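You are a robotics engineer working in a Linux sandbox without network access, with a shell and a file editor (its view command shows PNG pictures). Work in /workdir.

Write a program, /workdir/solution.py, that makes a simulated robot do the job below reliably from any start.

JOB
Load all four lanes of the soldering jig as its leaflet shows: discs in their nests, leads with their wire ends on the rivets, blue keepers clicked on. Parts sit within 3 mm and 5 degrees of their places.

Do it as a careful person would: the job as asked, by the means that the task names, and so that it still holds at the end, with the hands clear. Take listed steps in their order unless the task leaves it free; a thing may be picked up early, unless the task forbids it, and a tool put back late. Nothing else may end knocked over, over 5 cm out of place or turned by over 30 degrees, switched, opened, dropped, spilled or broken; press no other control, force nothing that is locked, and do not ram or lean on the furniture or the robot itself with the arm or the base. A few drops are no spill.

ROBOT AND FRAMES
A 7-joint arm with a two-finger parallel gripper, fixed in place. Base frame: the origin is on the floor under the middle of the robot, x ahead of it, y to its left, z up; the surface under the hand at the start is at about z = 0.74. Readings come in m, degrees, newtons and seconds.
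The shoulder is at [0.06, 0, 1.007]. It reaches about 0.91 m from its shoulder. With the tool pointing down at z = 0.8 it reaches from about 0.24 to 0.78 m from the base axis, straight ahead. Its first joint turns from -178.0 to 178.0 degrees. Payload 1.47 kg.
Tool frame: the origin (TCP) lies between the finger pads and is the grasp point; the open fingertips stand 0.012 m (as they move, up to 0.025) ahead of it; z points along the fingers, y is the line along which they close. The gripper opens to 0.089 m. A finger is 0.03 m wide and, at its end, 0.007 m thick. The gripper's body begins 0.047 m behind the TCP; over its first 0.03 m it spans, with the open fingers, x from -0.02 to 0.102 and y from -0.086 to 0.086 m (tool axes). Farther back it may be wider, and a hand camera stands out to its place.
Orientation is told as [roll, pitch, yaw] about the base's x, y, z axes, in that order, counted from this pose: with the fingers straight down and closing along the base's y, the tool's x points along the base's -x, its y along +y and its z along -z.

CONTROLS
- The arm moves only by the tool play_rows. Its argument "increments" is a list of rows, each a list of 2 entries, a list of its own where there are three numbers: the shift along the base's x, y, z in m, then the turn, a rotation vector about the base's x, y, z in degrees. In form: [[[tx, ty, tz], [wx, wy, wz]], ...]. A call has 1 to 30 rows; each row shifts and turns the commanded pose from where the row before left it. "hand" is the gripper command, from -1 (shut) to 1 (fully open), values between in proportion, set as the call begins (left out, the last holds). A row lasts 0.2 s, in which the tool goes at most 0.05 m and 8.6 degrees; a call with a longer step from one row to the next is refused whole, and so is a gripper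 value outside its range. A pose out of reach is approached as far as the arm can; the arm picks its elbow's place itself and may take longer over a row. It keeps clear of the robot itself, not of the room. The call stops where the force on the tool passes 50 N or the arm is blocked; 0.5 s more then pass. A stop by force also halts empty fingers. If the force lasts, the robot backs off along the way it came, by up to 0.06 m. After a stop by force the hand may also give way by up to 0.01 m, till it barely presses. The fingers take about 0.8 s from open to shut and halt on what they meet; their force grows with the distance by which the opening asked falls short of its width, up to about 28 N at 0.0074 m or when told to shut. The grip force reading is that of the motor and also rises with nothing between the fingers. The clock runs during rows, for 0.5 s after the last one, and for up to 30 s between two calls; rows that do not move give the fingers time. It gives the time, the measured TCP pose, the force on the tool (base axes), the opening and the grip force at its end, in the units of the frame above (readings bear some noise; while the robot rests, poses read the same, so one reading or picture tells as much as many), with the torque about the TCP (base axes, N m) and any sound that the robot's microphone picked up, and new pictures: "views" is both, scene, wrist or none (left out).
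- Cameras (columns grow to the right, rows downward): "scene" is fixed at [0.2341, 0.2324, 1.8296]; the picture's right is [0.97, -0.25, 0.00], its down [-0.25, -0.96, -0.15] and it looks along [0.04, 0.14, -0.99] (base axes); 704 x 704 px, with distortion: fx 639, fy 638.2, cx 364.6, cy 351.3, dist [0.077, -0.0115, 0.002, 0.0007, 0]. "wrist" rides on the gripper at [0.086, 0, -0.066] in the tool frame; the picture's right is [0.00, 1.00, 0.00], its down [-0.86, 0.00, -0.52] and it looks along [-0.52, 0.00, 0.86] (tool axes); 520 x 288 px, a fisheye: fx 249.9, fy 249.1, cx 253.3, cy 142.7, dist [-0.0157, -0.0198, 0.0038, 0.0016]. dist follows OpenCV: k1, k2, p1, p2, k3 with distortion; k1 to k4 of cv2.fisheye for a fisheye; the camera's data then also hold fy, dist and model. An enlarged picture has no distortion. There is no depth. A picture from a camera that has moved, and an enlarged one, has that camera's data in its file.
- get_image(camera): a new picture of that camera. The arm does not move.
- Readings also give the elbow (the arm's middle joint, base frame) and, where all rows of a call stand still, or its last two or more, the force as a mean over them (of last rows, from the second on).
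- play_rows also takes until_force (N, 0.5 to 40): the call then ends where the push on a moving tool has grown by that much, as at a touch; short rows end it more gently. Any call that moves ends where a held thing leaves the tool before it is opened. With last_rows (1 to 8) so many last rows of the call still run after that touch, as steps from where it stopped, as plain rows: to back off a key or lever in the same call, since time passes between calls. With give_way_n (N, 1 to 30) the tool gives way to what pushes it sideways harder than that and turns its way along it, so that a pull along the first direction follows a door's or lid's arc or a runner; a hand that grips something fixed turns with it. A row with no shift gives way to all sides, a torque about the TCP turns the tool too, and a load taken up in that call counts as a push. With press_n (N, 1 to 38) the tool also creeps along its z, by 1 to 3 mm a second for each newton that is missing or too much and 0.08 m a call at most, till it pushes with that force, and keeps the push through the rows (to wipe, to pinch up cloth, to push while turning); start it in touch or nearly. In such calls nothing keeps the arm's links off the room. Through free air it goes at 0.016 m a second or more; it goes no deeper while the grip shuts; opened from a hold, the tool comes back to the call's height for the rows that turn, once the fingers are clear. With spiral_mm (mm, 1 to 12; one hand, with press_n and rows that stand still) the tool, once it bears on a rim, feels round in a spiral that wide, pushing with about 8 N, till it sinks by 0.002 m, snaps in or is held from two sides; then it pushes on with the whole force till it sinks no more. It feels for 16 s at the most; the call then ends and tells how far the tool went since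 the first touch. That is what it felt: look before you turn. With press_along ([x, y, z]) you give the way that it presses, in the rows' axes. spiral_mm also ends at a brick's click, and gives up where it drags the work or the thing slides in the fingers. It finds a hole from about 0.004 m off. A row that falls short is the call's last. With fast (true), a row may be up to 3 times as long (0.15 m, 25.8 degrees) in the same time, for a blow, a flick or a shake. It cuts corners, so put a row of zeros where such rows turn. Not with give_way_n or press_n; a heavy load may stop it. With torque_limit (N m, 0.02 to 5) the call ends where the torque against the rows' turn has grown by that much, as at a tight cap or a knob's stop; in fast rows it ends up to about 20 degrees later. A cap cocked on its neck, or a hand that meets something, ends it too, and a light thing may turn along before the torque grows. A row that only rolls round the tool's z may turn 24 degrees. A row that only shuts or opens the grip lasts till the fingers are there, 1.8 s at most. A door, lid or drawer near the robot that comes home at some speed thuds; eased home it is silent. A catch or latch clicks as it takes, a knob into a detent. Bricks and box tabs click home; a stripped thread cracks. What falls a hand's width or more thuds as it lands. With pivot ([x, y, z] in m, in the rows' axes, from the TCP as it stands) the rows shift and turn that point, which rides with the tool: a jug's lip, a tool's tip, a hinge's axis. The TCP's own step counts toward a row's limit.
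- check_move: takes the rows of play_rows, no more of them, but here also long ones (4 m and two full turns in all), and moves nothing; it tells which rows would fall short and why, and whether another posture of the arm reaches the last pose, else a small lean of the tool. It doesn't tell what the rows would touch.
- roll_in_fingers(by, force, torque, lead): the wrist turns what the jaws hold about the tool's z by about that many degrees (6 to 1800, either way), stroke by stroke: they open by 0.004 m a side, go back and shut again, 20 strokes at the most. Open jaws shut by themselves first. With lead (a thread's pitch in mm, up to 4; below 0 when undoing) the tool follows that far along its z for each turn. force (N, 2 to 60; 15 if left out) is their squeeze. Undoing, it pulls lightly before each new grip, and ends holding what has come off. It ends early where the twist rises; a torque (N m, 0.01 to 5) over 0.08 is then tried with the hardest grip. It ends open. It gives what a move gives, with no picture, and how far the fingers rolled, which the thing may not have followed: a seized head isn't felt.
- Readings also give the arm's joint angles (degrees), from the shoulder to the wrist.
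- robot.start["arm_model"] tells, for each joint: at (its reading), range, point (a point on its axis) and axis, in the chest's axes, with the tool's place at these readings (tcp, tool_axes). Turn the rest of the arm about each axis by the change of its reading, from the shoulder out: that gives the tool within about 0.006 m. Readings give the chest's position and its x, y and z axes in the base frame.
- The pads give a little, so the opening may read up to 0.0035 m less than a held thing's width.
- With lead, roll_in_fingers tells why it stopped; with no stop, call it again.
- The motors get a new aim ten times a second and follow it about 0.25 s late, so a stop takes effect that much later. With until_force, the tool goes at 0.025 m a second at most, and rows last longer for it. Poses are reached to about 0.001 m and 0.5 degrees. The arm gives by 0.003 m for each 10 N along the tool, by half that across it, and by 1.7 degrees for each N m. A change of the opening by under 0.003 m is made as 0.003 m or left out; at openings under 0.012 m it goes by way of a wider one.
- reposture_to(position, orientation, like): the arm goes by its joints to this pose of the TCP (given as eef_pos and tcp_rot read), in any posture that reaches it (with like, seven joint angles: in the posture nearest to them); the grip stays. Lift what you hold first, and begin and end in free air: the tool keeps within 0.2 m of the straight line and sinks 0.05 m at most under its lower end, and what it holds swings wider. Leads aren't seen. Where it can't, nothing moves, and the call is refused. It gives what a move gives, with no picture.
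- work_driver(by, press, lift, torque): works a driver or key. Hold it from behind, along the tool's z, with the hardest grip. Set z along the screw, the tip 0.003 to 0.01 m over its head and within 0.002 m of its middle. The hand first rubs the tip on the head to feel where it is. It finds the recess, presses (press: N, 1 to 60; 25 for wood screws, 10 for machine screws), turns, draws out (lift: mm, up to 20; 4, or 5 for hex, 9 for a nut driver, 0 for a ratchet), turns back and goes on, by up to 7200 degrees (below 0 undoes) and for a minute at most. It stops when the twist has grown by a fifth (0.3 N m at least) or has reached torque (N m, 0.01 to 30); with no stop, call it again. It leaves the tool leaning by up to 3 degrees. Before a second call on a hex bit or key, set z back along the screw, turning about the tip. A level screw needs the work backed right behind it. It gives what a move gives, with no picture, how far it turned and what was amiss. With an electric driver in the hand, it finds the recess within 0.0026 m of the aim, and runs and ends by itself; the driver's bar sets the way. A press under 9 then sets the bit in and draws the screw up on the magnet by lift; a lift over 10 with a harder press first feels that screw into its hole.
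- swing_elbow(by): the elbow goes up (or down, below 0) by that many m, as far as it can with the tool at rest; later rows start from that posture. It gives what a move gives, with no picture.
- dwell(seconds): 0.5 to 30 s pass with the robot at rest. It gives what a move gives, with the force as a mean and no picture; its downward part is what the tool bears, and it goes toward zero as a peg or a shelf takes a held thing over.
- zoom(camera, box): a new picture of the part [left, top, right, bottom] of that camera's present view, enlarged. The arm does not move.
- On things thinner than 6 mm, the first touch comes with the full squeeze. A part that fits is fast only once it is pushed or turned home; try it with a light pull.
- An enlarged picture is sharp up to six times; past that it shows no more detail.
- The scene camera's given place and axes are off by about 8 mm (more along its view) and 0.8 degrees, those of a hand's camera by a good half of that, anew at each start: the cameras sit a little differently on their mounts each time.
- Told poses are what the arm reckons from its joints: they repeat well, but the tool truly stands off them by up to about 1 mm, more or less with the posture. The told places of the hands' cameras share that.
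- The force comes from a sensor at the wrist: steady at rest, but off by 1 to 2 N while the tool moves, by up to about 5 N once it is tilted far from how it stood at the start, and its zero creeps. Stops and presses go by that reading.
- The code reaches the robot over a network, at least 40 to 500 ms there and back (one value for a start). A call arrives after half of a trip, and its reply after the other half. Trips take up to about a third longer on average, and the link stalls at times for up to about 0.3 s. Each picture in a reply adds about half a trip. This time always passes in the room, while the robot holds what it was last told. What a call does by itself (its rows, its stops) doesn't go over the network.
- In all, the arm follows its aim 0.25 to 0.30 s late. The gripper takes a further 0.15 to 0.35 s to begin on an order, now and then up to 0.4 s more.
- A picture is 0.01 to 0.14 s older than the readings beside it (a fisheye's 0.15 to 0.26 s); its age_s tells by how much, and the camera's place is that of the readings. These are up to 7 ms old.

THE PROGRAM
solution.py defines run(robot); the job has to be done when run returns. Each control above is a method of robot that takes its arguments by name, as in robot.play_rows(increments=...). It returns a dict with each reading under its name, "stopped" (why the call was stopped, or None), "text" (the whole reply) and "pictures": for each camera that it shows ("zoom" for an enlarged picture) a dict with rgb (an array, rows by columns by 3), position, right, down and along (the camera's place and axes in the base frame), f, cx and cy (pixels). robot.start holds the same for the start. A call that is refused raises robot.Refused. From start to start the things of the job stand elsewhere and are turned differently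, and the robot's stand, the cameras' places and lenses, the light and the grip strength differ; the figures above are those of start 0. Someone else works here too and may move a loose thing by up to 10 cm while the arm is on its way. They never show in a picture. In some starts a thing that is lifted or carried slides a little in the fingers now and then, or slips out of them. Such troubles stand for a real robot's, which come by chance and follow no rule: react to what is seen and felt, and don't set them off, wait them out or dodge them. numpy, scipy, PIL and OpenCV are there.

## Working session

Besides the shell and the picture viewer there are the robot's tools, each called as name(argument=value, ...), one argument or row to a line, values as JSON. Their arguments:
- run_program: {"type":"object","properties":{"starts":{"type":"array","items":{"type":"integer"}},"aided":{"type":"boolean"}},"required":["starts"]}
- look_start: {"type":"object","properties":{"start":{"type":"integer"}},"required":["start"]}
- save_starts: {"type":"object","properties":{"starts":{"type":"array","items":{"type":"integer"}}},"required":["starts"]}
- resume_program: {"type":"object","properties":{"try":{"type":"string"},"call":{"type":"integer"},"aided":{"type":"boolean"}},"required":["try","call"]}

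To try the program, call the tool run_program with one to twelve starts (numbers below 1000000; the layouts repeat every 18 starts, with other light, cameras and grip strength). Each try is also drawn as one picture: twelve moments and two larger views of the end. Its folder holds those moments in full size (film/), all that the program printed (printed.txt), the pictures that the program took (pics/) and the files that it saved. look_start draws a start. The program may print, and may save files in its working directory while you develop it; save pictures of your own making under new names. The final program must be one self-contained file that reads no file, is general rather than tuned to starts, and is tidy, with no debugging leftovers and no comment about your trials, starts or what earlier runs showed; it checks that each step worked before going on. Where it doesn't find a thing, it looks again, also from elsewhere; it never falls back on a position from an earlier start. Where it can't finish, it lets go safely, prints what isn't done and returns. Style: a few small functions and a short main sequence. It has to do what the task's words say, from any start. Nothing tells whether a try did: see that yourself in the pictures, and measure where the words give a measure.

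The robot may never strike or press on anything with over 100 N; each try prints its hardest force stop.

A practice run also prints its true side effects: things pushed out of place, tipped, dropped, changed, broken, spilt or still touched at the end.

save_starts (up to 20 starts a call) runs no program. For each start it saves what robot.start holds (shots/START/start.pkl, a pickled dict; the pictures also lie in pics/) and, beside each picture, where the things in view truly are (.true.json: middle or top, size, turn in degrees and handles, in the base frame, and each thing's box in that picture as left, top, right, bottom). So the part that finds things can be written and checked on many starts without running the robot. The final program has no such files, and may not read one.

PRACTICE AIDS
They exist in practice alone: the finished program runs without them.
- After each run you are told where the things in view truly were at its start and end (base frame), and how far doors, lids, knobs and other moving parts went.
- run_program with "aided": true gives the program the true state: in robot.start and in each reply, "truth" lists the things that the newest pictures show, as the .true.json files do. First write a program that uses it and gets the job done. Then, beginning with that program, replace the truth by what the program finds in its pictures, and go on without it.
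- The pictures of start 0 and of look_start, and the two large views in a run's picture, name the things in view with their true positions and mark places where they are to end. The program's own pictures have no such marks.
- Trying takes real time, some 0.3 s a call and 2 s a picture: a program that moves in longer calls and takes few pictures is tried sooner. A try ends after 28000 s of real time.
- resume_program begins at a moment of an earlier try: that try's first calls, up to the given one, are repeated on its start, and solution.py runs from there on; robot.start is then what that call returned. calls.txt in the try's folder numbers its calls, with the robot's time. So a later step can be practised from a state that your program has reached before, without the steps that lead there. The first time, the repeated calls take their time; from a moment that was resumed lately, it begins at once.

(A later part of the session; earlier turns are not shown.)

```bash
cd /workdir; cat src/[1-8]_*.py | sed -n 830,1250p
```

```text
    return Kind("lead", lead_shape(), template=(lead_score, 2, 7, 200), heart=(105, 0, 0), focus=(40, 0, 0), clear=0.36,
                usual=((0, 4, 0.8, 7, 2, 12), [np.eye(4)]), tumbled=[((10, 3, 1, 6, 2, 9), tumbles)],
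                slide=(0, 2, 0.4, 0, 0.5, 0.4), steady=(0, 0, 1, 0, 1, 0),
                stances=[turn("y", 1.5) @ roll for roll in turns("x", 180)], tipping=60, seats=[shift(-185, 0, 30)],
                tolerance=(5, 2.5, 2.5), askew=(15, 2, 2), leeway=((-5, 0), (5, 0)), catch=0.9, grasps=holds)


def keeper_kind():
    shape, lying, holds = keeper_shape(), turn("y", 90), []
    for end in turns("z", 180):
        holds += grasps(shift(z=16) @ end, 15.8, [4.5], [0, 15, 28], offset=7, sides=[0])
        for offset, cost in ((-12, 0), (-14, 0.4)):
            holds += grasps(shift(z=15) @ end @ lying @ turn("z", 180), 15.8, [5.3, 4], offset=offset, cost=cost)
    for pinch, width, depths in ((shift(z=15), 15.8, [4.5]), (shift(z=4.5), 35.8, [2.5, 0]),
                                 (shift(z=10) @ turn("z", 90), 13.8, [3, -3]),
                                 (shift(z=10.4) @ turn("x", 90), 20.8, [2.5, -1])):
        holds += all_round(shape, pinch, width, depths, 15, spread_out(12, 6))
    usual = [heading @ inv(lying) for heading in turns("z", 20)] + turns("z", 20, 180)
    stances = [np.eye(4), lying, inv(lying), *(turn("x", angle) for angle in (180, 130, -130))]
    return Kind("keeper", shape, template=(keeper_score, 360, 6), heart=(0, 0, 8), focus=(0, 0, 8), clear=0.34,
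                usual=((2, 2, 7, 2.5, 2.5, 8), usual), tumbled=any_way_up(stances),
                slide=(1, 3, 1, 1.5, 0.7, 1.5), steady=(0, 0, 1, 1, 1, 1),
                stances=stances, tipping=28, seats=[shift(z=35) @ end for end in turns("z", 180)],
                tolerance=(3.5, 3.5, 3.5), askew=(4, 4, 4), leeway=((-1.5, -1.5), (1.5, 1.5)), catch=1.4, grasps=holds)


KINDS = DISC, LEAD, KEEPER = disc_kind(), lead_kind(), keeper_kind()


def lowered(kind, pose, height):
    """The pose raised or lowered until the part touches this height."""
    return shift(z=height - place(pose, kind.shape.corners)[:, 2].min()) @ pose


def righted(kind, pose, stance):
    """The pose turned about the part's heart into a stance."""
    heart = shift(*place(pose, kind.heart))
    return heart @ screw(upright_turn(pose[:3, :3] @ stance[2, :3])) @ inv(heart) @ pose


def colour(views, points):
    """The mean brightness, redness and blueness that the views show at the points."""
    colours = [sample(view.colour, view.project(points)[None])[0, view.shows(points)] for view in views]
    return np.vstack([np.zeros(3), *colours]).mean(0)


def locate(kind, views, spot, table, expected=None):
    """The likeliest pose of a part near an upright frame, and its likeness; one that is expected may lie any way up."""
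    def merit(candidate):
        return likeness(kind.shape, views, candidate)

    def sought(near, doubt, postures):
        return fit(kind.shape, views, near, doubt, np.array(postures) @ shift(*np.negative(kind.heart)), table - 1)

    pose = sought(spot, *kind.usual)
    if expected is not None:
        pose = max(refine(kind.shape, views, expected, kind.usual[0]), pose, key=merit)
        for share, tumbled in product((1, 0, 1), kind.tumbled):
            if merit(pose) < 0.68:
                other = sought(between(spot, level(pose, kind.heart), share), *tumbled)
                pose = other if merit(other) > merit(pose) + 0.05 else pose
    flat = lowered(kind, righted(kind, pose, max(kind.stances, key=lambda stance: stance[2] @ pose[2])), table)
    flat = shift(z=PLATE_TOP if (pose - flat)[2, 3] > PLATE_TOP / 2 else 0) @ flat
    if abs(place(flat - pose, kind.shape.corners)).max() < 5:
        pose = refine(kind.shape, views, flat, (0, 0, 3, 2, 2, 0), (1.5, 1, 0.7))
    if kind is LEAD:
        red = np.vstack([np.linspace(a, b, 8) for wire in RED_WIRE for a, b in zip(wire, wire[1:])])
        pose = max(pose, pose @ turn("x", 180), key=lambda side: colour(views, place(side, red))[1] + 0.02 * side[2, 2])
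    if kind is KEEPER and colour(views, place(pose, kind.shape.cloud[::8])) @ (0, -1, 1) < 0.15:
        return pose, 0
    return pose, merit(pose)


# ---------------------------------------------------------------- what is on the table

TABLE_HEIGHT = 740
CLUTTER_HEIGHT = 60
# The twists and leans of the hand, and the points of the jig that it faces, by which the camera's mount is measured.
SIGHTINGS = ((75, 25, -70, 0), (0, 0, -70, 0), (-75, 25, -70, 0), (-40, 0, -170, 0),
             (0, 0, -70, -120), (0, 25, 0, 0), (0, 0, -70, 120), (40, 25, -70, 0))
# The points of the jig's frame over which the table is surveyed; the later ones serve when something is missing.
STATIONS = ((-10, 170, 0), (-80, -90, 0), (50, -60, 0), (-130, 130, 0), (-140, -190, 0), (20, 290, 0))


class Bench:
    """The jig, the other fixtures by their shapes, the parts, and the lie of the ground between them."""

    def __init__(self, jig, foot):
        self.jig, self.parts = jig, []
        self.phantoms, self.misses = [], []  # parts that a close look did not find; tool poses at which a grasp failed
        self.fixtures = {JIG: jig, COLUMN: foot @ shift(z=jig[2, 3])}
        self.ground = np.zeros((Chart.SIZE * Chart.CELL,) * 2, np.float32)

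    def move_jig(self, pose):
        """Note that the jig has been pushed along the table, with what sits in it."""
        jig = shift(z=self.jig[2, 3] - pose[2, 3]) @ level(pose)
        self.parts = [Part(part.kind, jig @ inv(self.jig) @ part.pose, part.lane) for part in self.parts if part.lane]
        self.jig = self.fixtures[JIG] = jig

    def things(self, but=None):
        return [(part.kind.shape, part.pose) for part in self.parts if part is not but]

    def terrain(self, margin=4, but=None):
        return Terrain(self.jig, self.ground, [*self.fixtures.items(), *self.things(but)], margin)

    def relief(self, things, margin):
        return Terrain(self.jig, 0 * self.ground, things, margin)

    def loose(self, kind=None):
        return [part for part in self.parts if part.lane is None and kind in (None, part.kind)]

    def empty_lanes(self, kind):
        return [lane for lane in LANES if not any(part.kind is kind and part.lane == lane for part in self.parts)]

    def next_kind(self):
        return next((kind for kind in KINDS if self.empty_lanes(kind)), None)

    def lacks(self, kind):
        return len(self.loose(kind)) < len(self.empty_lanes(kind))

    def add(self, part):
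        """Take in a part, unless it is known already; what it covers is no clutter."""
        if not any(map(part.matches, self.parts)):
            self.parts.append(part)
            self.ground[(self.relief([(part.kind.shape, part.pose)], 10).heights > 0) & (self.ground > 0)] = 0


class Terrain:
    """The heights of the ground and of (shape, pose) pairs on it, widened by a margin, in cells of one millimetre."""

    def __init__(self, jig, ground, things, margin):
        self.jig, self.table, self.heights = jig, jig[2, 3], ground.copy()
        for shape, pose in things:
            points = place(pose, shape.cloud)
            np.maximum.at(self.heights, self.cells(points), np.float32(points[:, 2] - self.table))
        self.heights = cv2.erode(cv2.dilate(self.heights, np.ones((2 * margin + 5,) * 2)), np.ones((5, 5)))

    def cells(self, points):
        cells = np.round(place(inv(self.jig), points)[:, 1::-1]).astype(int) + len(self.heights) // 2
        return tuple(np.clip(cells, 0, len(self.heights) - 1).T)

    def under(self, points):
        return self.heights[self.cells(points)]

    def gap(self, points):
        return (points[:, 2] - self.table - self.under(points)).min()


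def station(arm, jig, point):
    """A reachable pose from which the camera overlooks the table around a point of the jig's frame."""
    for lean, distance in ((28, 520), (22, 500), (38, 520), (14, 470), (50, 520)):
        pose = arm.facing(place(jig, point), frame(jig[:3, :3], 0) @ turn("y", -lean) @ DOWN, distance, -9)
        if arm.chain.solve(pose) is not None:
            return pose
    raise Trouble("the arm cannot overlook the table")


def panorama(arm):
    return [arm.zoom(left, 0, 200) for left in (63, 243)]


def spot_jig(views, origin):
    """The jig's pose, if the views show it on the table around a frame."""
    for spot in Chart(views, origin @ shift(z=PLATE_TOP)).find(jig_score, 3):
        jig = fit(JIG, views, spot @ shift(z=-PLATE_TOP), (0.5, 0.5, 1, 3, 3, 9))
        if likeness(JIG, views, jig) > 0.27:
            return jig
    return None


def find_jig(arm):
    """Look for the jig from above, first where the scene camera points; gives its rough pose and a view of it."""
    scene = camera_pose(arm.robot.start["pictures"]["scene"])
    azimuth, radius = arm.chain.polar(scene @ shift(z=(TABLE_HEIGHT - scene[2, 3]) / scene[2, 2]))[:2]
    arm.go([shift(z=max(TABLE_HEIGHT + 340 - arm.aim[2, 3], 0)) @ arm.aim])
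    for swing, radius in [(0, max(radius, 400)), *product(spread_out(120, 30), (420, 580))]:
        guess = arm.chain.unpolar([np.clip(azimuth + swing, -160, 160), radius, TABLE_HEIGHT, 0, 0, 0]) @ DOWN
        arm.reposture(station(arm, guess, (0, 0, 0)))
        arm.grip(FULL_OPENING)
        views = panorama(arm)
        if (jig := spot_jig(views, guess)) is not None:
            return jig, views[0]
    raise Trouble("the jig was not found")


def reconcile(told_mount, jig, sightings):
    """The camera's mount and the level jig that best agree with (tool pose, jig pose seen by the camera) pairs."""
    marks = box((-200, 80), (-80, 80), (20,))

    def poses(values):
        return told_mount @ screw(values[:3], values[3:6]), level(jig) @ screw((0, 0, values[6]), values[7:])

    def misses(values):
        mount, pose = poses(values)
        return np.r_[np.ravel([place(tool @ mount @ seen - pose, marks) for tool, seen in sightings]),
                     values[:3] / 0.6, values[3:6] / 10]

    return poses(least_squares(misses, np.zeros(10), loss="soft_l1").x)


def calibrate(arm, jig, view):
    """Work out how the camera truly sits on the hand by seeing the jig from several sides; gives the bench."""
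    sightings = [(view.tool, inv(view.camera) @ jig)]
    outward = bearing((jig - arm.chain.foot)[:3, 3])
    for twist, lean, x, y in SIGHTINGS:
        pose = arm.facing(place(jig, (x, y, 0)), turn("z", outward + twist) @ turn("y", -lean) @ DOWN, 290, -8)
        terrain = Bench(level(jig), arm.chain.foot).terrain()
        if arm.route(pose, terrain):
            arm.travel(pose, terrain)
            view = arm.look(place(jig, JIG.corners))
            seen = fit(JIG, [view], level(jig), (0.5, 0.5, 0.6, 5, 5, 6))
            if likeness(JIG, [view], seen) > 0.25:
                sightings.append((view.tool, inv(view.camera) @ seen))
                arm.mount, jig = reconcile(arm.told_mount, jig, sightings)
    if len(sightings) < 5:
        raise Trouble("the jig could not be measured")
    return Bench(jig, arm.chain.foot)


def gather(bench, chart, views, kind):
    """Add the parts of a kind that the views show clearly, in the chart or in the seats; gives the doubtful ones."""
    seats = [bench.jig @ shift(y=lane) @ kind.seats[0] @ shift(*kind.heart) for lane in bench.empty_lanes(kind)]
    doubtful = {}
    for spot in chart.find(*kind.template) + seats:
        if bench.lacks(kind):
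            pose, merit = locate(kind, views, spot, bench.jig[2, 3])
            part = Part(kind, pose)
            part.tries = sum(map(part.matches, bench.phantoms))
            merit -= part.tries / 10
            if merit > kind.clear and not part.tries:
                bench.add(part)
                chart.erase(kind.shape, pose)
            elif merit > 0.15 and not any(map(part.matches, [*bench.parts, *doubtful])):
                doubtful[part] = apart(pose, bench.jig)[0] / 2000 - merit
    return sorted(doubtful, key=doubtful.get)[:3]


def take_stock(bench, views):
    """Add to the bench what the views of the table show, the newest first; gives the parts that are doubtful."""
    origin = bench.jig @ shift(z=PLATE_TOP)
    for spot in Chart(views, origin).find(leaflet_score, 3):
        bench.fixtures[LEAFLET] = spot @ shift(z=-PLATE_TOP)
    leaflet = [fixture for fixture in bench.fixtures.items() if fixture[0] is LEAFLET]
    chart = Chart(views, origin, leaflet)
    chart.erase(JIG, bench.jig, ("other", "brown"))
    for spot in chart.find(rest_score, 3):
        bench.fixtures[REST] = fit(REST, views[:4], spot @ shift(z=-PLATE_TOP), (0, 0, 1, 3, 3, 0))
        chart.erase(REST, bench.fixtures[REST], ("other",))
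    for part in bench.parts:
        chart.erase(part.kind.shape, part.pose)
    doubtful = [part for kind in (LEAD, KEEPER, DISC) for part in gather(bench, chart, views[:4], kind)]
    clutter = cv2.morphologyEx(chart.layers["other"], cv2.MORPH_OPEN, np.ones((9, 9)))
    brink = 1 - cv2.erode(np.float32(chart.top), np.ones((25, 25)))
    brink *= bench.relief(leaflet, 30).heights[::Chart.CELL, ::Chart.CELL] == 0
    bench.ground = np.kron(np.where(clutter, CLUTTER_HEIGHT, -brink / 2), np.ones((Chart.CELL,) * 2, np.float32))
    return doubtful


def overlook(arm, bench, point):
    """Views of the table from one of the stations, set right by the jig that they show."""
    arm.travel(station(arm, bench.jig, point), bench.terrain())
    views = panorama(arm)
    seen = refine(JIG, views, bench.jig, (0.15, 0.15, 0.3, 2, 2, 1))
    if likeness(JIG, views, seen) < 0.2:
        if (seen := spot_jig(views, bench.jig)) is None:
            return views
        bench.move_jig(seen)
    for view in views:
        view.camera = bench.jig @ inv(seen) @ view.camera
    return views


def surroundings(shape, poses, margin):
    return np.vstack([place(pose, shape.corners) + side for pose in poses for side in box(*[(-margin, margin)] * 3)])


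def viewpoints(arm, terrain, part, grasp):
    """Pairs of poses from which to see a part in depth, first with the hand turned as for the grasp."""
    target = place(part.pose, part.kind.focus)
    stands = [turn("z", bearing(target - arm.chain.foot[:3, 3]) + twist) @ turn("y", -lean) @ DOWN
              for twist, lean in ((0, 31), (70, 10), (-70, 10), (0, 55), (0, -10))]
    for axes in [frame((part.pose @ grasp.pose)[:3, :3], 0), *stands] if grasp else stands:
        poses = (arm.facing(target, axes, distance, -5) @ shift(y=side)
                 for distance, side in product((175, 240), np.roll((0, 65, -65), part.tries)))
        pair = list(islice((pose for pose in poses
                            if terrain.gap(place(pose, arm.body())) > 20 and arm.route(pose, terrain)), 2))
        if len(pair) == 2:
            yield pair


def examine(arm, bench, part, grasp=None):
    """Measure a part from close by, from more sides if it is hard to see; gives the views."""
    terrain, views, merit = bench.terrain(), [], 0
    for pair in islice(viewpoints(arm, terrain, part, grasp), 2):
        for stand in pair:
            arm.travel(stand, terrain)
            views.append(arm.look(surroundings(part.kind.shape, [part.pose], 12)))
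            views[-1].covers += bench.things(but=part)
        part.pose, merit = locate(part.kind, views, level(part.pose, part.kind.heart), bench.jig[2, 3], part.pose)
        if not 0.2 < merit < 0.52:
            break
    if merit < part.kind.clear:
        bench.phantoms.append(part)
        bench.parts = [other for other in bench.parts if other is not part]
        raise Trouble(f"the {part.kind.name} is not where it seemed to be")
    for view in views:
        view.covers.append((part.kind.shape, part.pose))
    return views


def review(bench, views):
    """Keep the parts that the views show where they were, and in their lanes those that have the rest under them."""
    bench.parts = [part for part in bench.parts
                   if likeness(part.kind.shape, views, part.pose) > (0.3 if part.lane else part.kind.clear)]
    for kind, part in product(KINDS, bench.parts):
        if part.lane in bench.empty_lanes(kind) and KINDS.index(kind) < KINDS.index(part.kind):
            part.lane = None


def survey(arm, bench):
    """See that the parts are where they were, and look for the others, from more places while some are missing."""
    arm.grip(FULL_OPENING)
    known, views = bench.loose(), overlook(arm, bench, STATIONS[0])
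    for point in STATIONS[1:]:
        views = overlook(arm, bench, point) + views
        if point is STATIONS[1]:
            review(bench, views)
        doubtful, needed = take_stock(bench, views), (LEAD, bench.next_kind() or LEAD)
        for part in doubtful:
            if part.kind in needed and bench.lacks(part.kind):
                with suppress(Trouble):
                    examine(arm, bench, part)
                    bench.add(part)
        if LEAFLET in bench.fixtures and not any(map(bench.lacks, needed)):
            break
    for part in bench.loose():
        part.tries = max(other.tries for other in [part, *known] if part.matches(other))
    if LEAFLET not in bench.fixtures:
        raise Trouble("the leaflet was not found")


# ---------------------------------------------------------------- choosing the next move

# How far the fingers open beyond a part's width, and how far they keep from other things: roomy, or else tight.
FITS = ((14, 4), (8, 1), (4, 0))
GRAZING = (4, -1)  # for a part that cannot be had otherwise
APPROACH = 22  # from this height the hand comes straight down on a part


@dataclass
class Move:
    """A part to be brought to a goal, in a lane or else in a better place, and the pose in which it will settle."""
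    part: Part
    grasp: Grasp
    opening: float
    goal: np.ndarray
    settled: np.ndarray
    lane: float = None
    way: list = None  # set if it is not lifted: the poses along which the fingertips draw it


@lru_cache(maxsize=None)
def hand_cloud(width, opening, points="cloud"):
    return np.vstack([getattr(shape, points) for shape in (HAND, fingers(round(width)), fingers(round(opening)))])


class Planner:
    """Finds moves for one part, with a given play of the fingers and margin to other things."""

    def __init__(self, arm, bench, part, play, margin):
        self.chain, self.bench, self.part, self.kind, self.play = arm.chain, bench, part, part.kind, play
        self.terrain = bench.terrain(margin, but=part)

    def hand(self, pose, grasp, points="cloud"):
        return place(pose @ grasp.pose, hand_cloud(grasp.width, grasp.width and grasp.width + self.play, points))

    def clears(self, pose, grasp):
        return all(self.terrain.gap(self.hand(pose, grasp, points)) > 0.3 for points in ("corners", "cloud"))

    def allows(self, pose, grasp):
        """Whether the hand can come down on the part at this pose, and shut and open there."""
        tool = pose @ grasp.pose
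        return (tool[2, 2] < -0.4 and self.clears(pose, grasp) and abs(self.chain.polar(tool)[3]) < 35
                and all(max(apart(tool, miss)) > 5 for miss in self.bench.misses)
                and all(self.chain.solve(shift(z=rise) @ tool, slack=3) is not None for rise in (0, APPROACH, 70)))

    def covered(self, pose):
        """Whether another part lies over the part at this pose."""
        points = place(pose, self.kind.shape.cloud)
        over = self.bench.relief(self.bench.things(but=self.part), 0).under(points)
        return (over > points[:, 2] - self.terrain.table + 9).any()

    def cost(self, grasp):
        camera_inward = -unit(self.part.pose[:2, 3] - self.chain.foot[:2, 3]) @ (self.part.pose @ grasp.pose)[:2, 0]
        return grasp.cost + camera_inward / 12

    def handy(self):
        """Whether the part could go straight to a lane as it lies, were one free."""
        best = (grasp for grasp in self.kind.grasps if grasp.cost < 0.7 and grasp.pose[2, 2] < -0.4)
        return not self.covered(self.part.pose) and any(self.allows(self.part.pose, grasp) for grasp in best)

    def to_lane(self):
        part, jig = self.part, self.bench.jig
        lanes = sorted(self.bench.empty_lanes(self.kind), key=lambda y: -abs(y - (inv(jig) @ part.pose)[1, 3]))
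        seats = [(lane, jig @ shift(y=lane) @ seat) for lane, seat in product(lanes, self.kind.seats)]
        others = [(other.kind.shape, other.pose) for other in self.bench.loose() if other is not part]
        taken = self.bench.relief(others, 6)
        seats = [(lane, seat) for lane, seat in seats if not taken.under(place(seat, self.kind.shape.cloud)).any()]
        for grasp in sorted((grasp for grasp in self.kind.grasps if grasp.cost < FIT_FOR_LANES), key=self.cost):
            if self.allows(part.pose, grasp):
                for lane, seat in sorted(seats, key=lambda item: abs(self.chain.polar(item[1] @ grasp.pose)[5]) > 90):
                    if self.allows(seat, grasp):
                        return Move(part, grasp, grasp.width + self.play, seat, seat, lane)

    def rolled_over(self, pose):
        """A stroke of the shut fingertips across the grommet of a lead that lies upside down on the bare table."""
        if self.kind is not LEAD or tilt(pose[:3, 2]) < 165 or pose[2, 3] > self.terrain.table + 12:
            return None
        for way, end in product((1, -1), (90, -90)):
            tool = level(pose) @ shift(3.5, -way * ROLL / 2, 10 + fingertip(0)) @ turn("z", end) @ DOWN
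            stroke = Grasp(inv(pose) @ tool, 0, 0)
```

```bash
cd /workdir; cat src/[1-8]_*.py | sed -n 1250,1700p; cat dev/p1.py
```

```text
            stroke = Grasp(inv(pose) @ tool, 0, 0)
            poses = [shift(*level(pose)[:3, 1] * way * ROLL * share) @ pose for share in (0, 0.7, 1.4, 2)]
            swept = place(np.array(poses[:3]), LEAD.shape.cloud).reshape(-1, 3)
            if (self.terrain.under(swept).max() <= 0 <= self.floor.under(swept).min()
                    and all(self.allows(stage, stroke) for stage in poses)):
                return Move(self.part, stroke, 0, poses[3], poses[2] @ turn("x", 180), way=poses[3:])

    def presses(self):
        """Ways to set the shut fingertips on top of the part; those that bear on more of it first."""
        points, middle, found = self.part.points, level(self.part.pose, self.kind.heart), []
        for x, y, heading, lean in product(spread_out(15, 5), spread_out(15, 5), turns("z", 20), (0, 20, 55)):
            tool = middle @ shift(x, y) @ heading @ turn("y", -lean) @ DOWN
            local = place(inv(tool), points)
            if len(depths := local[(abs(local[:, :2]) < (14, 6)).all(1), 2]) > 10:
                cost = norm((x, y)) + lean - (depths < depths.min() + 1).sum() / 3
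                found.append(Grasp(inv(self.part.pose) @ tool @ shift(z=depths.min() - fingertip(0)), 0, cost))
        return found

    def pinches(self):
        """Ways to pinch the part from above, even by its corners, but not by a wedge; the firmest cost the least."""
        points, found = self.part.points, []
        for x, heading, rise in product(spread_out(21, 3), turns("z", 10), (2, 7, 14)):
            tip = shift(*points[:, :2].mean(0), points[:, 2].min() + rise) @ heading @ shift(x) @ DOWN
            along, across, depth = place(inv(tip), points).T
            firm, met = across[(abs(along) < 11) & (depth < -2)], across[(abs(along) < 15.5) & (depth < 0)]
            if len(firm) > 30 and np.ptp(firm) > (width := np.ptp(met)) - 2 > 4:
                tool = tip @ shift(0, met.min() + width / 2, -fingertip(width))
                flat = min((met < met.min() + 1).sum(), (met > met.max() - 1).sum())
                found.append(Grasp(inv(self.part.pose) @ tool, width, abs(x) / 2 + rise - flat / 3))
        return found

    @cached_property
    def room(self):
        """For each cell of the terrain, how far it is from whatever stands higher than the part's underside."""
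        heights, bottom = self.terrain.heights, self.part.points[:, 2].min() - self.terrain.table
        return cv2.distanceTransform(np.uint8((heights >= 0) & (heights < bottom + 4)), cv2.DIST_L2, 5).clip(0, 40)

    def roominess(self, pose):
        """The mean room around the part at this pose, less an amount for being far out."""
        points = place(pose, self.kind.shape.cloud)
        radius = norm(points.mean(0)[:2] - self.chain.foot[:2, 3])
        return self.room[self.terrain.cells(points)].mean() - max(radius - 720, 0)

    def ways_out(self, touch, steps):
        """Ever longer ways along which the part gains room, in (x, y, twist) steps that twist it wherever they can."""
        way = [self.part.pose]
        for _ in range(20):
            pivot = shift(*place(way[-1], self.kind.shape.middle))
            nearby = [(shift(x, y) @ pivot @ turn("z", angle) @ inv(pivot) @ way[-1], abs(angle) / 8)
                      for x, y, angle in [(0, 0, 0), *steps]]
            nearby.sort(key=lambda step: -self.roominess(step[0]) - step[1])
            way = way + [next((pose for pose, _ in nearby if self.allows(pose, touch)), way[-1])]
            if np.allclose(way[-1], way[-2]):
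                return
            yield Move(self.part, touch, touch.width + self.play, way[-1], way[-1], way=way[1:])

    def slides(self, touches):
        """Moves in which the part is slid and twisted by the best of these touches."""
        ranked = sorted(touches, key=lambda touch: touch.cost)
        allowed = (touch for touch in ranked if self.allows(self.part.pose, touch))
        for touch, twist in product(islice(allowed, 6), (0, 6, -6)):
            yield from self.ways_out(touch, list(product((0, 2.5, -2.5), (0, 2.5, -2.5), {0, twist})))

    def rakes(self):
        """Moves in which the slanting ends of the shut fingers bear on the part's upper edge and draw it along."""
        for heading, twist, side in product(turns("z", 12), (0, 180, 90, -90), (0, 5, -5)):
            axes = level(self.part.pose, self.kind.shape.middle) @ heading @ shift(y=side) @ turn("y", -20) @ DOWN
            local, (long, wide) = place(inv(axes), self.part.points), (7, 15) if twist % 180 else (15, 7)
            x, _, z = local[np.where(abs(local[:, 1]) < wide, local[:, 2], np.inf).argmin()]
            tool = axes @ shift(x + long - 5, 0, z - fingertip(0)) @ turn("z", twist)
            if self.allows(self.part.pose, touch := Grasp(inv(self.part.pose) @ tool, 0, abs(side))):
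                yield from islice(self.ways_out(touch, [(*5 * unit(axes[:2, 2]), 0)]), 1, 8, 2)

    def dragged(self):
        """A move that draws a hemmed-in part, without lifting it, to where it can be grasped or has more room."""
        steep = [grasp for grasp in self.kind.grasps if (self.part.pose @ grasp.pose)[2, 2] < -0.93]

        def promise(move):
            free = sum(self.clears(move.goal, grasp) for grasp in steep)
            free = 0 if free and self.covered(move.goal) else min(free, 12)
            return free + self.roominess(move.goal) / 10 + (3 if move.grasp.width else -move.grasp.cost / 6)

        moves = [*self.slides(self.pinches()), *self.rakes()] or self.slides(self.presses())
        return max(moves, key=promise, default=None)

    @cached_property
    def floor(self):
        return self.bench.terrain(14, but=self.part)

    @cached_property
    def spots(self):
        """Upright frames on the bare table, each turned away from the arm's foot; the best first."""
        spots = np.array([self.chain.foot @ turn("z", azimuth) @ shift(radius, 0, self.floor.table)
                          for azimuth, radius in product(range(-165, 166, 2), range(400, 680, 20))])
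        points = spots[:, :3, 3]
        costs = (norm(points - self.part.pose[:3, 3], axis=1) / 2 + RANDOM.uniform(0, 30, len(spots))
                 + abs(norm(points[:, :2] - self.chain.foot[:2, 3], axis=1) - 540))
        return spots[[k for k in costs.argsort() if not self.floor.under(points[[k]])]]

    def free_places(self, pose):
        """The places on the bare table for a pose that is given in the frame of a spot."""
        poses, cloud = self.spots @ pose, self.kind.shape.cloud
        points = place(poses, cloud[::len(cloud) // 150])
        return poses[~self.floor.under(points.reshape(-1, 3)).reshape(len(poses), -1).any(1)]

    def releases(self, start, stance, grasps):
        """(grasp, pose) pairs that let the part, taken at a start, fall into a stance; the best first."""
        slant, found = upright_turn(stance[:3, :3] @ start[2, :3]), []
        grasps = [grasp for grasp in grasps if (start @ grasp.pose)[2, 2] < -0.4]
        for angle in {min(norm(slant), self.kind.tipping * share) for share in (0, 0.8, 1)}:
            pose = lowered(self.kind, screw(angle * unit(slant)) @ stance @ shift(*np.negative(self.kind.heart)), 0)
            for grasp in grasps:
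                if (pose @ grasp.pose)[2, 2] < -0.4:
                    if (lift := max(0.5 - self.hand(pose, grasp, "corners")[:, 2].min(), 0)) < 7:
                        found.append((self.cost(grasp) + angle / 90 + lift / 2, grasp, shift(z=lift) @ pose))
        return [entry[1:] for entry in sorted(found, key=lambda entry: entry[0])]

    def onward(self, stance):
        """The best grasps with which the part can go on from a stance on the table: to a lane, or else upright."""
        start, upright = lowered(self.kind, stance, 0), self.kind.stances[0]
        grasps = [grasp for grasp in self.kind.grasps if self.hand(start, grasp, "corners")[:, 2].min() > 0.3]
        if stance is upright:
            return [grasp for grasp in grasps if grasp.cost < 0.7]
        return list(dict.fromkeys(grasp for grasp, _ in self.releases(start, upright, grasps)))[:12]

    def swings(self, grasp, goal):
        """Whether the part would be tipped on end on its way to a goal; that is put up with only for a tight fit."""
        ends = [self.chain.solve(pose @ grasp.pose, slack=3) for pose in (self.part.pose, goal)]
        points = place(np.array(self.chain.sweep(*ends)) @ inv(grasp.pose), self.kind.shape.corners)
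        return self.play > FITS[-1][0] and np.ptp(points[..., 2], axis=1).max() > 80

    def aside(self, grasps):
        """A move to a free place from which the part can go on, in the best stance that can be managed."""
        takes = lru_cache(maxsize=None)(lambda grasp: self.allows(self.part.pose, grasp))
        for stance in self.kind.stances:
            onward = self.onward(stance)
            for grasp, released in islice((p for p in self.releases(self.part.pose, stance, grasps) if takes(p[0])), 5):
                def awkwardness(heading):
                    *_, sideways, inward, twist = self.chain.polar(self.spots[0] @ heading @ released @ grasp.pose)
                    return abs(sideways) + max(inward, 0) + abs(twist) / 20

                for heading in sorted(turns("z", 15), key=awkwardness):
                    for goal in self.free_places(heading @ released)[:20]:
                        after = lowered(self.kind, righted(self.kind, goal, stance), self.floor.table)
                        if self.allows(goal, grasp) and not self.swings(grasp, goal) and (
                                self.rolled_over(after) or any(self.allows(after, again) for again in onward)
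                                or not onward and self.kind is not LEAD):
                            return Move(self.part, grasp, grasp.width + self.play, goal, after)

    def bettered(self):
        return self.rolled_over(self.part.pose) or self.aside(self.kind.grasps)


def ranking(arm, bench, kind):
    """The order in which to better the parts' places: those at empty seats, the ill-lying ones, their neighbours."""
    def near(things, margin):
        relief = bench.relief(things, margin)
        return [part for part in bench.loose() if relief.under(part.points).any()]

    blocking = near([(kind.shape, bench.jig @ shift(y=lane) @ kind.seats[0]) for lane in bench.empty_lanes(kind)], 20)
    awkward = [part for part in bench.loose(kind) if not Planner(arm, bench, part, *FITS[-1]).handy()]
    neighbours = near([(part.kind.shape, part.pose) for part in blocking + awkward], 30)
    return {part: rank for rank, parts in ((4, bench.loose(kind)), (2, neighbours), (1, awkward), (0, blocking))
            for part in parts}


def plan(arm, bench, kind, parts):
    """The next move towards filling the lanes with this kind: straight there, or else by way of a better place."""
    options = [(-100, part, sizes, Planner.to_lane) for part, sizes in product(parts, FITS) if part.kind is kind]
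    for part, rank in ranking(arm, bench, kind).items():
        if part in parts and part.tries < 12:
            options += [(rank, part, sizes, Planner.bettered) for sizes in FITS]
            options += [(rank + 2.2, part, GRAZING, Planner.bettered), (rank + 2.5, part, (7, 0), Planner.dragged)]
    options.sort(key=lambda option: (option[0] + option[1].tries // 3, -option[2][0], option[1].tries))
    for _, part, sizes, find in options:
        planner = Planner(arm, bench, part, *sizes)
        if (find is Planner.dragged or part.tries > 3 or not planner.covered(part.pose)) and (move := find(planner)):
            return move


# ---------------------------------------------------------------- handling the parts

def jig_as_seen(bench, views):
    """The jig's pose as close views show it; since both err alike, a part in these views is measured against this."""
    poses = [refine(JIG, views, bench.jig @ shift(y=side), (0.1, 0.1, 0.2, 1, 1, 0.4), (2, 1.5, 1, 0.7))
             for side in (0, 1.8, -1.8)]
    return max(poses, key=lambda pose: support(JIG, views, pose))


def close_on(arm, bench, move):
    """Come down on a part with open fingers and shut them; gives its pose in the tool's frame."""
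    part, tool = move.part, move.part.pose @ move.grasp.pose
    arm.grip(move.opening)
    arm.travel(shift(z=APPROACH) @ tool, bench.terrain(1, but=part))
    if not arm.follow([tool], step=5, until_force=4) and arm.pose[2, 3] > tool[2, 3] + 1.5:
        raise Trouble(f"the fingers met something on their way to the {part.kind.name}")
    arm.grip(0)
    return inv(arm.pose) @ part.pose


def pick(arm, bench, move):
    part, hold = move.part, close_on(arm, bench, move)
    if abs(arm.opening - move.grasp.width) > 2 or not arm.follow([shift(z=20) @ arm.aim], step=5, until_force=12):
        arm.grip(move.opening)
        raise Trouble(f"the {part.kind.name} could not be lifted cleanly")
    arm.load, arm.hold = part, shift(y=-(hold @ move.grasp.pose)[1, 3]) @ hold


def measure_hold(arm, bench, goal):
    """See how the part sits in the fingers; gives the view."""
    kind = arm.load.kind
    view = arm.look(surroundings(kind.shape, [arm.pose @ arm.hold, goal], 10))
    guess = view.tool @ arm.hold
    spot = level(guess, place(inv(arm.hold), (0, 0, fingertip(arm.opening) - 4)))
    steady = refine(kind.shape, [view], guess, kind.steady)
    slid = fit(kind.shape, [view], spot, kind.slide, [inv(spot) @ guess])
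    pose = slid if likeness(kind.shape, [view], slid) > 1.5 * likeness(kind.shape, [view], steady) else steady
    if likeness(kind.shape, [view], pose) < 0.25:
        raise Trouble(f"the {kind.name} has turned in the fingers")
    arm.hold = inv(view.tool) @ pose
    view.covers += [(kind.shape, pose), *bench.things(but=arm.load)]
    return view


def lower(arm, tool):
    """Bring the held part down until it touches."""
    arm.go([shift(z=17) @ tool] * 2, step=5)
    arm.follow([shift(z=-2) @ tool], step=2.5, until_force=3)


def insert(arm, seat):
    """Feel the held part into its seat, each time at the nearest place not yet tried; a keeper round about its pins."""
    kind = arm.load.kind
    low, high = np.array(kind.leeway)
    nudges = sorted(product(*map(np.arange, low, high + 0.1, (0.5, 0.5))), key=lambda xy: norm(xy - (low + high) / 2))
    too_high = (seat @ inv(arm.hold))[2, 3] + kind.tolerance[2] + 1.2
    for _ in range(12):
        lower(arm, seat @ shift(*nudges[0]) @ inv(arm.hold))
        met = np.clip((inv(seat) @ arm.pose @ arm.hold)[:2, 3], low, high)
        if kind is KEEPER and arm.pose[2, 3] > too_high:
            arm.wait(5, press_n=12, spiral_mm=3)
        if arm.pose[2, 3] < too_high:
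            return
        arm.go([shift(z=6) @ arm.aim], step=5)
        if not (nudges := [nudge for nudge in nudges if norm(nudge - met) > kind.catch]):
            break
    raise Trouble(f"the {kind.name} did not go into its place")


def put(arm, bench, move):
    part, terrain = move.part, bench.terrain(1, but=move.part)
    arm.travel(shift(z=20) @ move.goal @ inv(arm.hold), terrain, gently=True)
    if move.lane is None:
        lower(arm, move.goal @ inv(arm.hold))
    else:
        view = measure_hold(arm, bench, move.goal)
        tool = move.goal @ inv(arm.hold)
        if terrain.gap(place(tool, hand_cloud(move.grasp.width, move.opening))) < -3 or arm.chain.solve(tool) is None:
            raise Trouble(f"the {part.kind.name} has slid too far in the fingers")
        insert(arm, jig_as_seen(bench, [view]) @ inv(bench.jig) @ move.goal)
    arm.load, part.pose = None, move.settled
    arm.grip(move.opening)
    arm.follow([shift(z=25) @ arm.aim], step=12)


def click_on(arm, bench, seat):
    """Press on a keeper's knob with the shut fingers; tells whether it was heard to click or is felt to be down."""
    terrain, top = bench.terrain(1), seat @ shift(z=KNOB_TOP + fingertip(0))
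    arm.grip(0)
    tools = sorted((top @ turn("z", end) @ DOWN for end in (0, 180)), key=lambda pose: abs(arm.chain.polar(pose)[5]))
    tool = next((pose for pose in tools if arm.route(shift(z=10) @ pose, terrain)), tools[0])
    arm.travel(shift(z=10) @ tool, terrain)
    arm.follow([shift(z=-3) @ tool], step=4, until_force=4)
    arm.wait(8, press_n=32)
    home = "snap" in str(arm.reading.get("heard")) or abs(arm.pose[2, 3] - tool[2, 3]) < 2.3
    arm.follow([shift(z=25) @ tool], step=12)
    return home


def secure(arm, bench, part, views):
    """Tells whether a part that was just examined sits in a lane; if so, a keeper is clicked on, and the lane noted."""
    kind, jig = part.kind, jig_as_seen(bench, views)
    middle = shift(*kind.shape.middle)
    for lane, seat in product(bench.empty_lanes(kind), kind.seats):
        seat = shift(y=lane) @ seat
        off = inv(jig @ seat @ middle) @ part.pose @ middle
        sits = norm(off[:3, 3] / kind.tolerance) < 1 and norm(turn_vector(off) / kind.askew) < 1
        if sits and (kind is not KEEPER or click_on(arm, bench, jig @ seat)):
            part.pose, part.lane = bench.jig @ seat, lane
            return True
    return False


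def verify(arm, bench, part, grasp=None):
    """Tells whether a part sits in a lane; if a close look leaves doubt, a second one from its best side decides."""
    best = min(part.kind.grasps, key=lambda grasp: grasp.cost)
    if secure(arm, bench, part, examine(arm, bench, part, grasp or best)):
        return True
    part.tries += 1
    return secure(arm, bench, part, examine(arm, bench, part, best))


def slide(arm, bench, move):
    """Pinch a part and slide it along, as far as it goes easily."""
    hold = shift(z=1) @ close_on(arm, bench, move)
    if arm.opening > 5:
        arm.follow([pose @ inv(hold) for pose in move.way], step=4, until_force=6)
        move.part.pose = arm.pose @ hold
    arm.grip(move.opening)
    arm.follow([shift(z=35) @ arm.aim], step=8)


def stroke(arm, bench, move):
    """Press lightly on a part with the shut fingertips and draw them along, so that it slides or rolls."""
    part, start = move.part, move.part.pose @ move.grasp.pose
    arm.grip(0)
    arm.travel(shift(z=APPROACH) @ start, bench.terrain(1, but=part))
    if arm.follow([shift(z=-4) @ start], step=4, until_force=3):
        raise Trouble(f"the fingertips did not meet the {part.kind.name}")
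    lightly = dict(press_n=4, press_along=[0, 0, -1])
    arm.wait(5, **lightly)
    hand, height = inv(part.pose) @ arm.aim, arm.pose[2, 3]
    for pose in move.way:
        arm.follow([pose @ hand], step=3.5, **lightly)
        if arm.pose[2, 3] < height - 5 or norm(arm.reading["ft_force"]) > 15:
            raise Trouble(f"the {part.kind.name} did not follow the fingertips")
    part.pose = move.settled
    arm.follow([shift(z=35) @ arm.aim], step=8)
    arm.grip(50)


def advance(arm, bench, kind):
    """Make one move towards filling the lanes with this kind of part, after a close look at the part."""
    idea = plan(arm, bench, kind, bench.loose())
    part = idea.part if idea else min(bench.loose(kind), key=lambda part: part.tries, default=None)
    if part is None:
        raise Trouble(f"no loose {kind.name} was found")
    views = examine(arm, bench, part, idea and idea.grasp)
    if part.kind is kind and secure(arm, bench, part, views):
        return
    move = plan(arm, bench, kind, [part])
    part.tries += 1
    if not move:
        raise Trouble(f"the {part.kind.name} cannot be taken")
    bench.misses.append(part.pose @ move.grasp.pose)
    if move.way:
        return slide(arm, bench, move) if move.grasp.width else stroke(arm, bench, move)
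    pick(arm, bench, move)
    bench.misses.pop()
    put(arm, bench, move)
    if move.lane and not verify(arm, bench, part, move.grasp):
        raise Trouble(f"the {kind.name} does not sit in its place")


def let_go(arm, bench):
    """Set down what the fingers still hold, on the bare table if that can be reached, and rise."""
    with suppress(Trouble, arm.robot.Refused):
        arm.wait(3)
    if part := arm.load:
        grasp, part.pose = Grasp(inv(arm.hold), arm.opening, 0), arm.pose @ arm.hold
        with suppress(Trouble, arm.robot.Refused):
            if move := Planner(arm, bench, part, *FITS[0]).aside([grasp]):
                arm.travel(shift(z=25) @ move.goal @ grasp.pose, bench.terrain(1, but=part), gently=True)
        with suppress(Trouble, arm.robot.Refused):
            arm.follow([shift(z=-80) @ arm.aim], step=5, until_force=3)
            arm.load = None
            arm.grip(arm.opening + 14)
    with suppress(Trouble, arm.robot.Refused):
        arm.follow([shift(z=40) @ arm.aim], step=15)


def inspect(arm, bench):
    """See from close by that nothing which could be knocked out of its seat has been."""
    for part in [part for part in bench.parts if part.lane and part.kind is not KEEPER]:
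        if part.kind is DISC or part.lane in bench.empty_lanes(KEEPER):
            part.lane, part.tries = None, 0
            if not verify(arm, bench, part):
                raise Trouble(f"a {part.kind.name} has been knocked out of its place")


def load_lanes(arm, bench):
    """Load kind after kind, looking over the table after each kind and after each trouble, until all is in place."""
    kind, setbacks, troubled = DISC, 0, False
    for _ in range(40):
        try:
            survey(arm, bench)
            if troubled and not bench.empty_lanes(kind):
                inspect(arm, bench)
                troubled = False
            if not (kind := bench.next_kind()):
                return
            for _ in range(12):
                if bench.empty_lanes(kind):
                    advance(arm, bench, kind)
                    setbacks = 0
        except (Trouble, arm.robot.Refused) as trouble:
            print(f"Setback: {trouble}.")
            let_go(arm, bench)
            setbacks, troubled = setbacks + 1, True
            if setbacks == 8:
                return


def run(robot):
    arm = Arm(robot)
    try:
        bench = calibrate(arm, *find_jig(arm))
    except (Trouble, robot.Refused) as trouble:
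        return print(f"Nothing is loaded: {trouble}.")
    load_lanes(arm, bench)
    missing = [f"{len(bench.empty_lanes(kind))} {kind.name}(s)" for kind in KINDS if bench.empty_lanes(kind)]
    print(f"Not loaded: {', '.join(missing)}." if missing else "All four lanes are loaded.")
exec(open('/workdir/dev/lib.py').read())
def desc(m,a,b):
    t=m.part.pose@m.grasp.pose; g=m.goal@m.grasp.pose
    return '%s%d c%.1f o%d lane %s pick %s put %s at %s tilt %d'%(m.part.kind.name,b.parts.index(m.part),m.grasp.cost,m.opening-m.grasp.width,m.lane,a.chain.polar(t).round().astype(int)[[1,3,4,5]],a.chain.polar(g).round().astype(int)[[1,3,4,5]],(inv(b.jig)@m.settled)[:2,3].astype(int),tilt(m.settled[:3,2]))
def dry(a,b,verbose=True):
    seq=''
    for kind in (DISC,LEAD,KEEPER):
        for i in range(10):
            if not b.empty_lanes(kind) or not b.loose(kind): break
            t=time.time()
            m=plan(a,b,kind,b.loose())
            if not m: print('   FAIL',kind.name); break
            if verbose or (m.grasp.cost>1 ) or (m.lane is None and kind is not KEEPER) or time.time()-t>5: print('   %.1fs'%(time.time()-t),desc(m,a,b))
            m.part.pose,m.part.lane=m.settled,m.lane; m.part.tries+=1
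            seq+=m.part.kind.name[0].upper() if m.lane else m.part.kind.name[0]
    print('  ',seq)
if __name__=='__main__':
  for n in map(int,sys.argv[2:]):
    print(n); dry(*bench_of(n),sys.argv[1]=='v')
```

```bash
cd /workdir; cat src/[1-8]_*.py > solution.py; python3 -m py_compile solution.py && wc -l solution.py; grep -nE "open\(|pickle|truth|note\(|imwrite|np\.load|import os" solution.py; awk 'length>120' solution.py | wc -l; cp solution.py dev/final_033.py
```

```text
1661 solution.py
0
```

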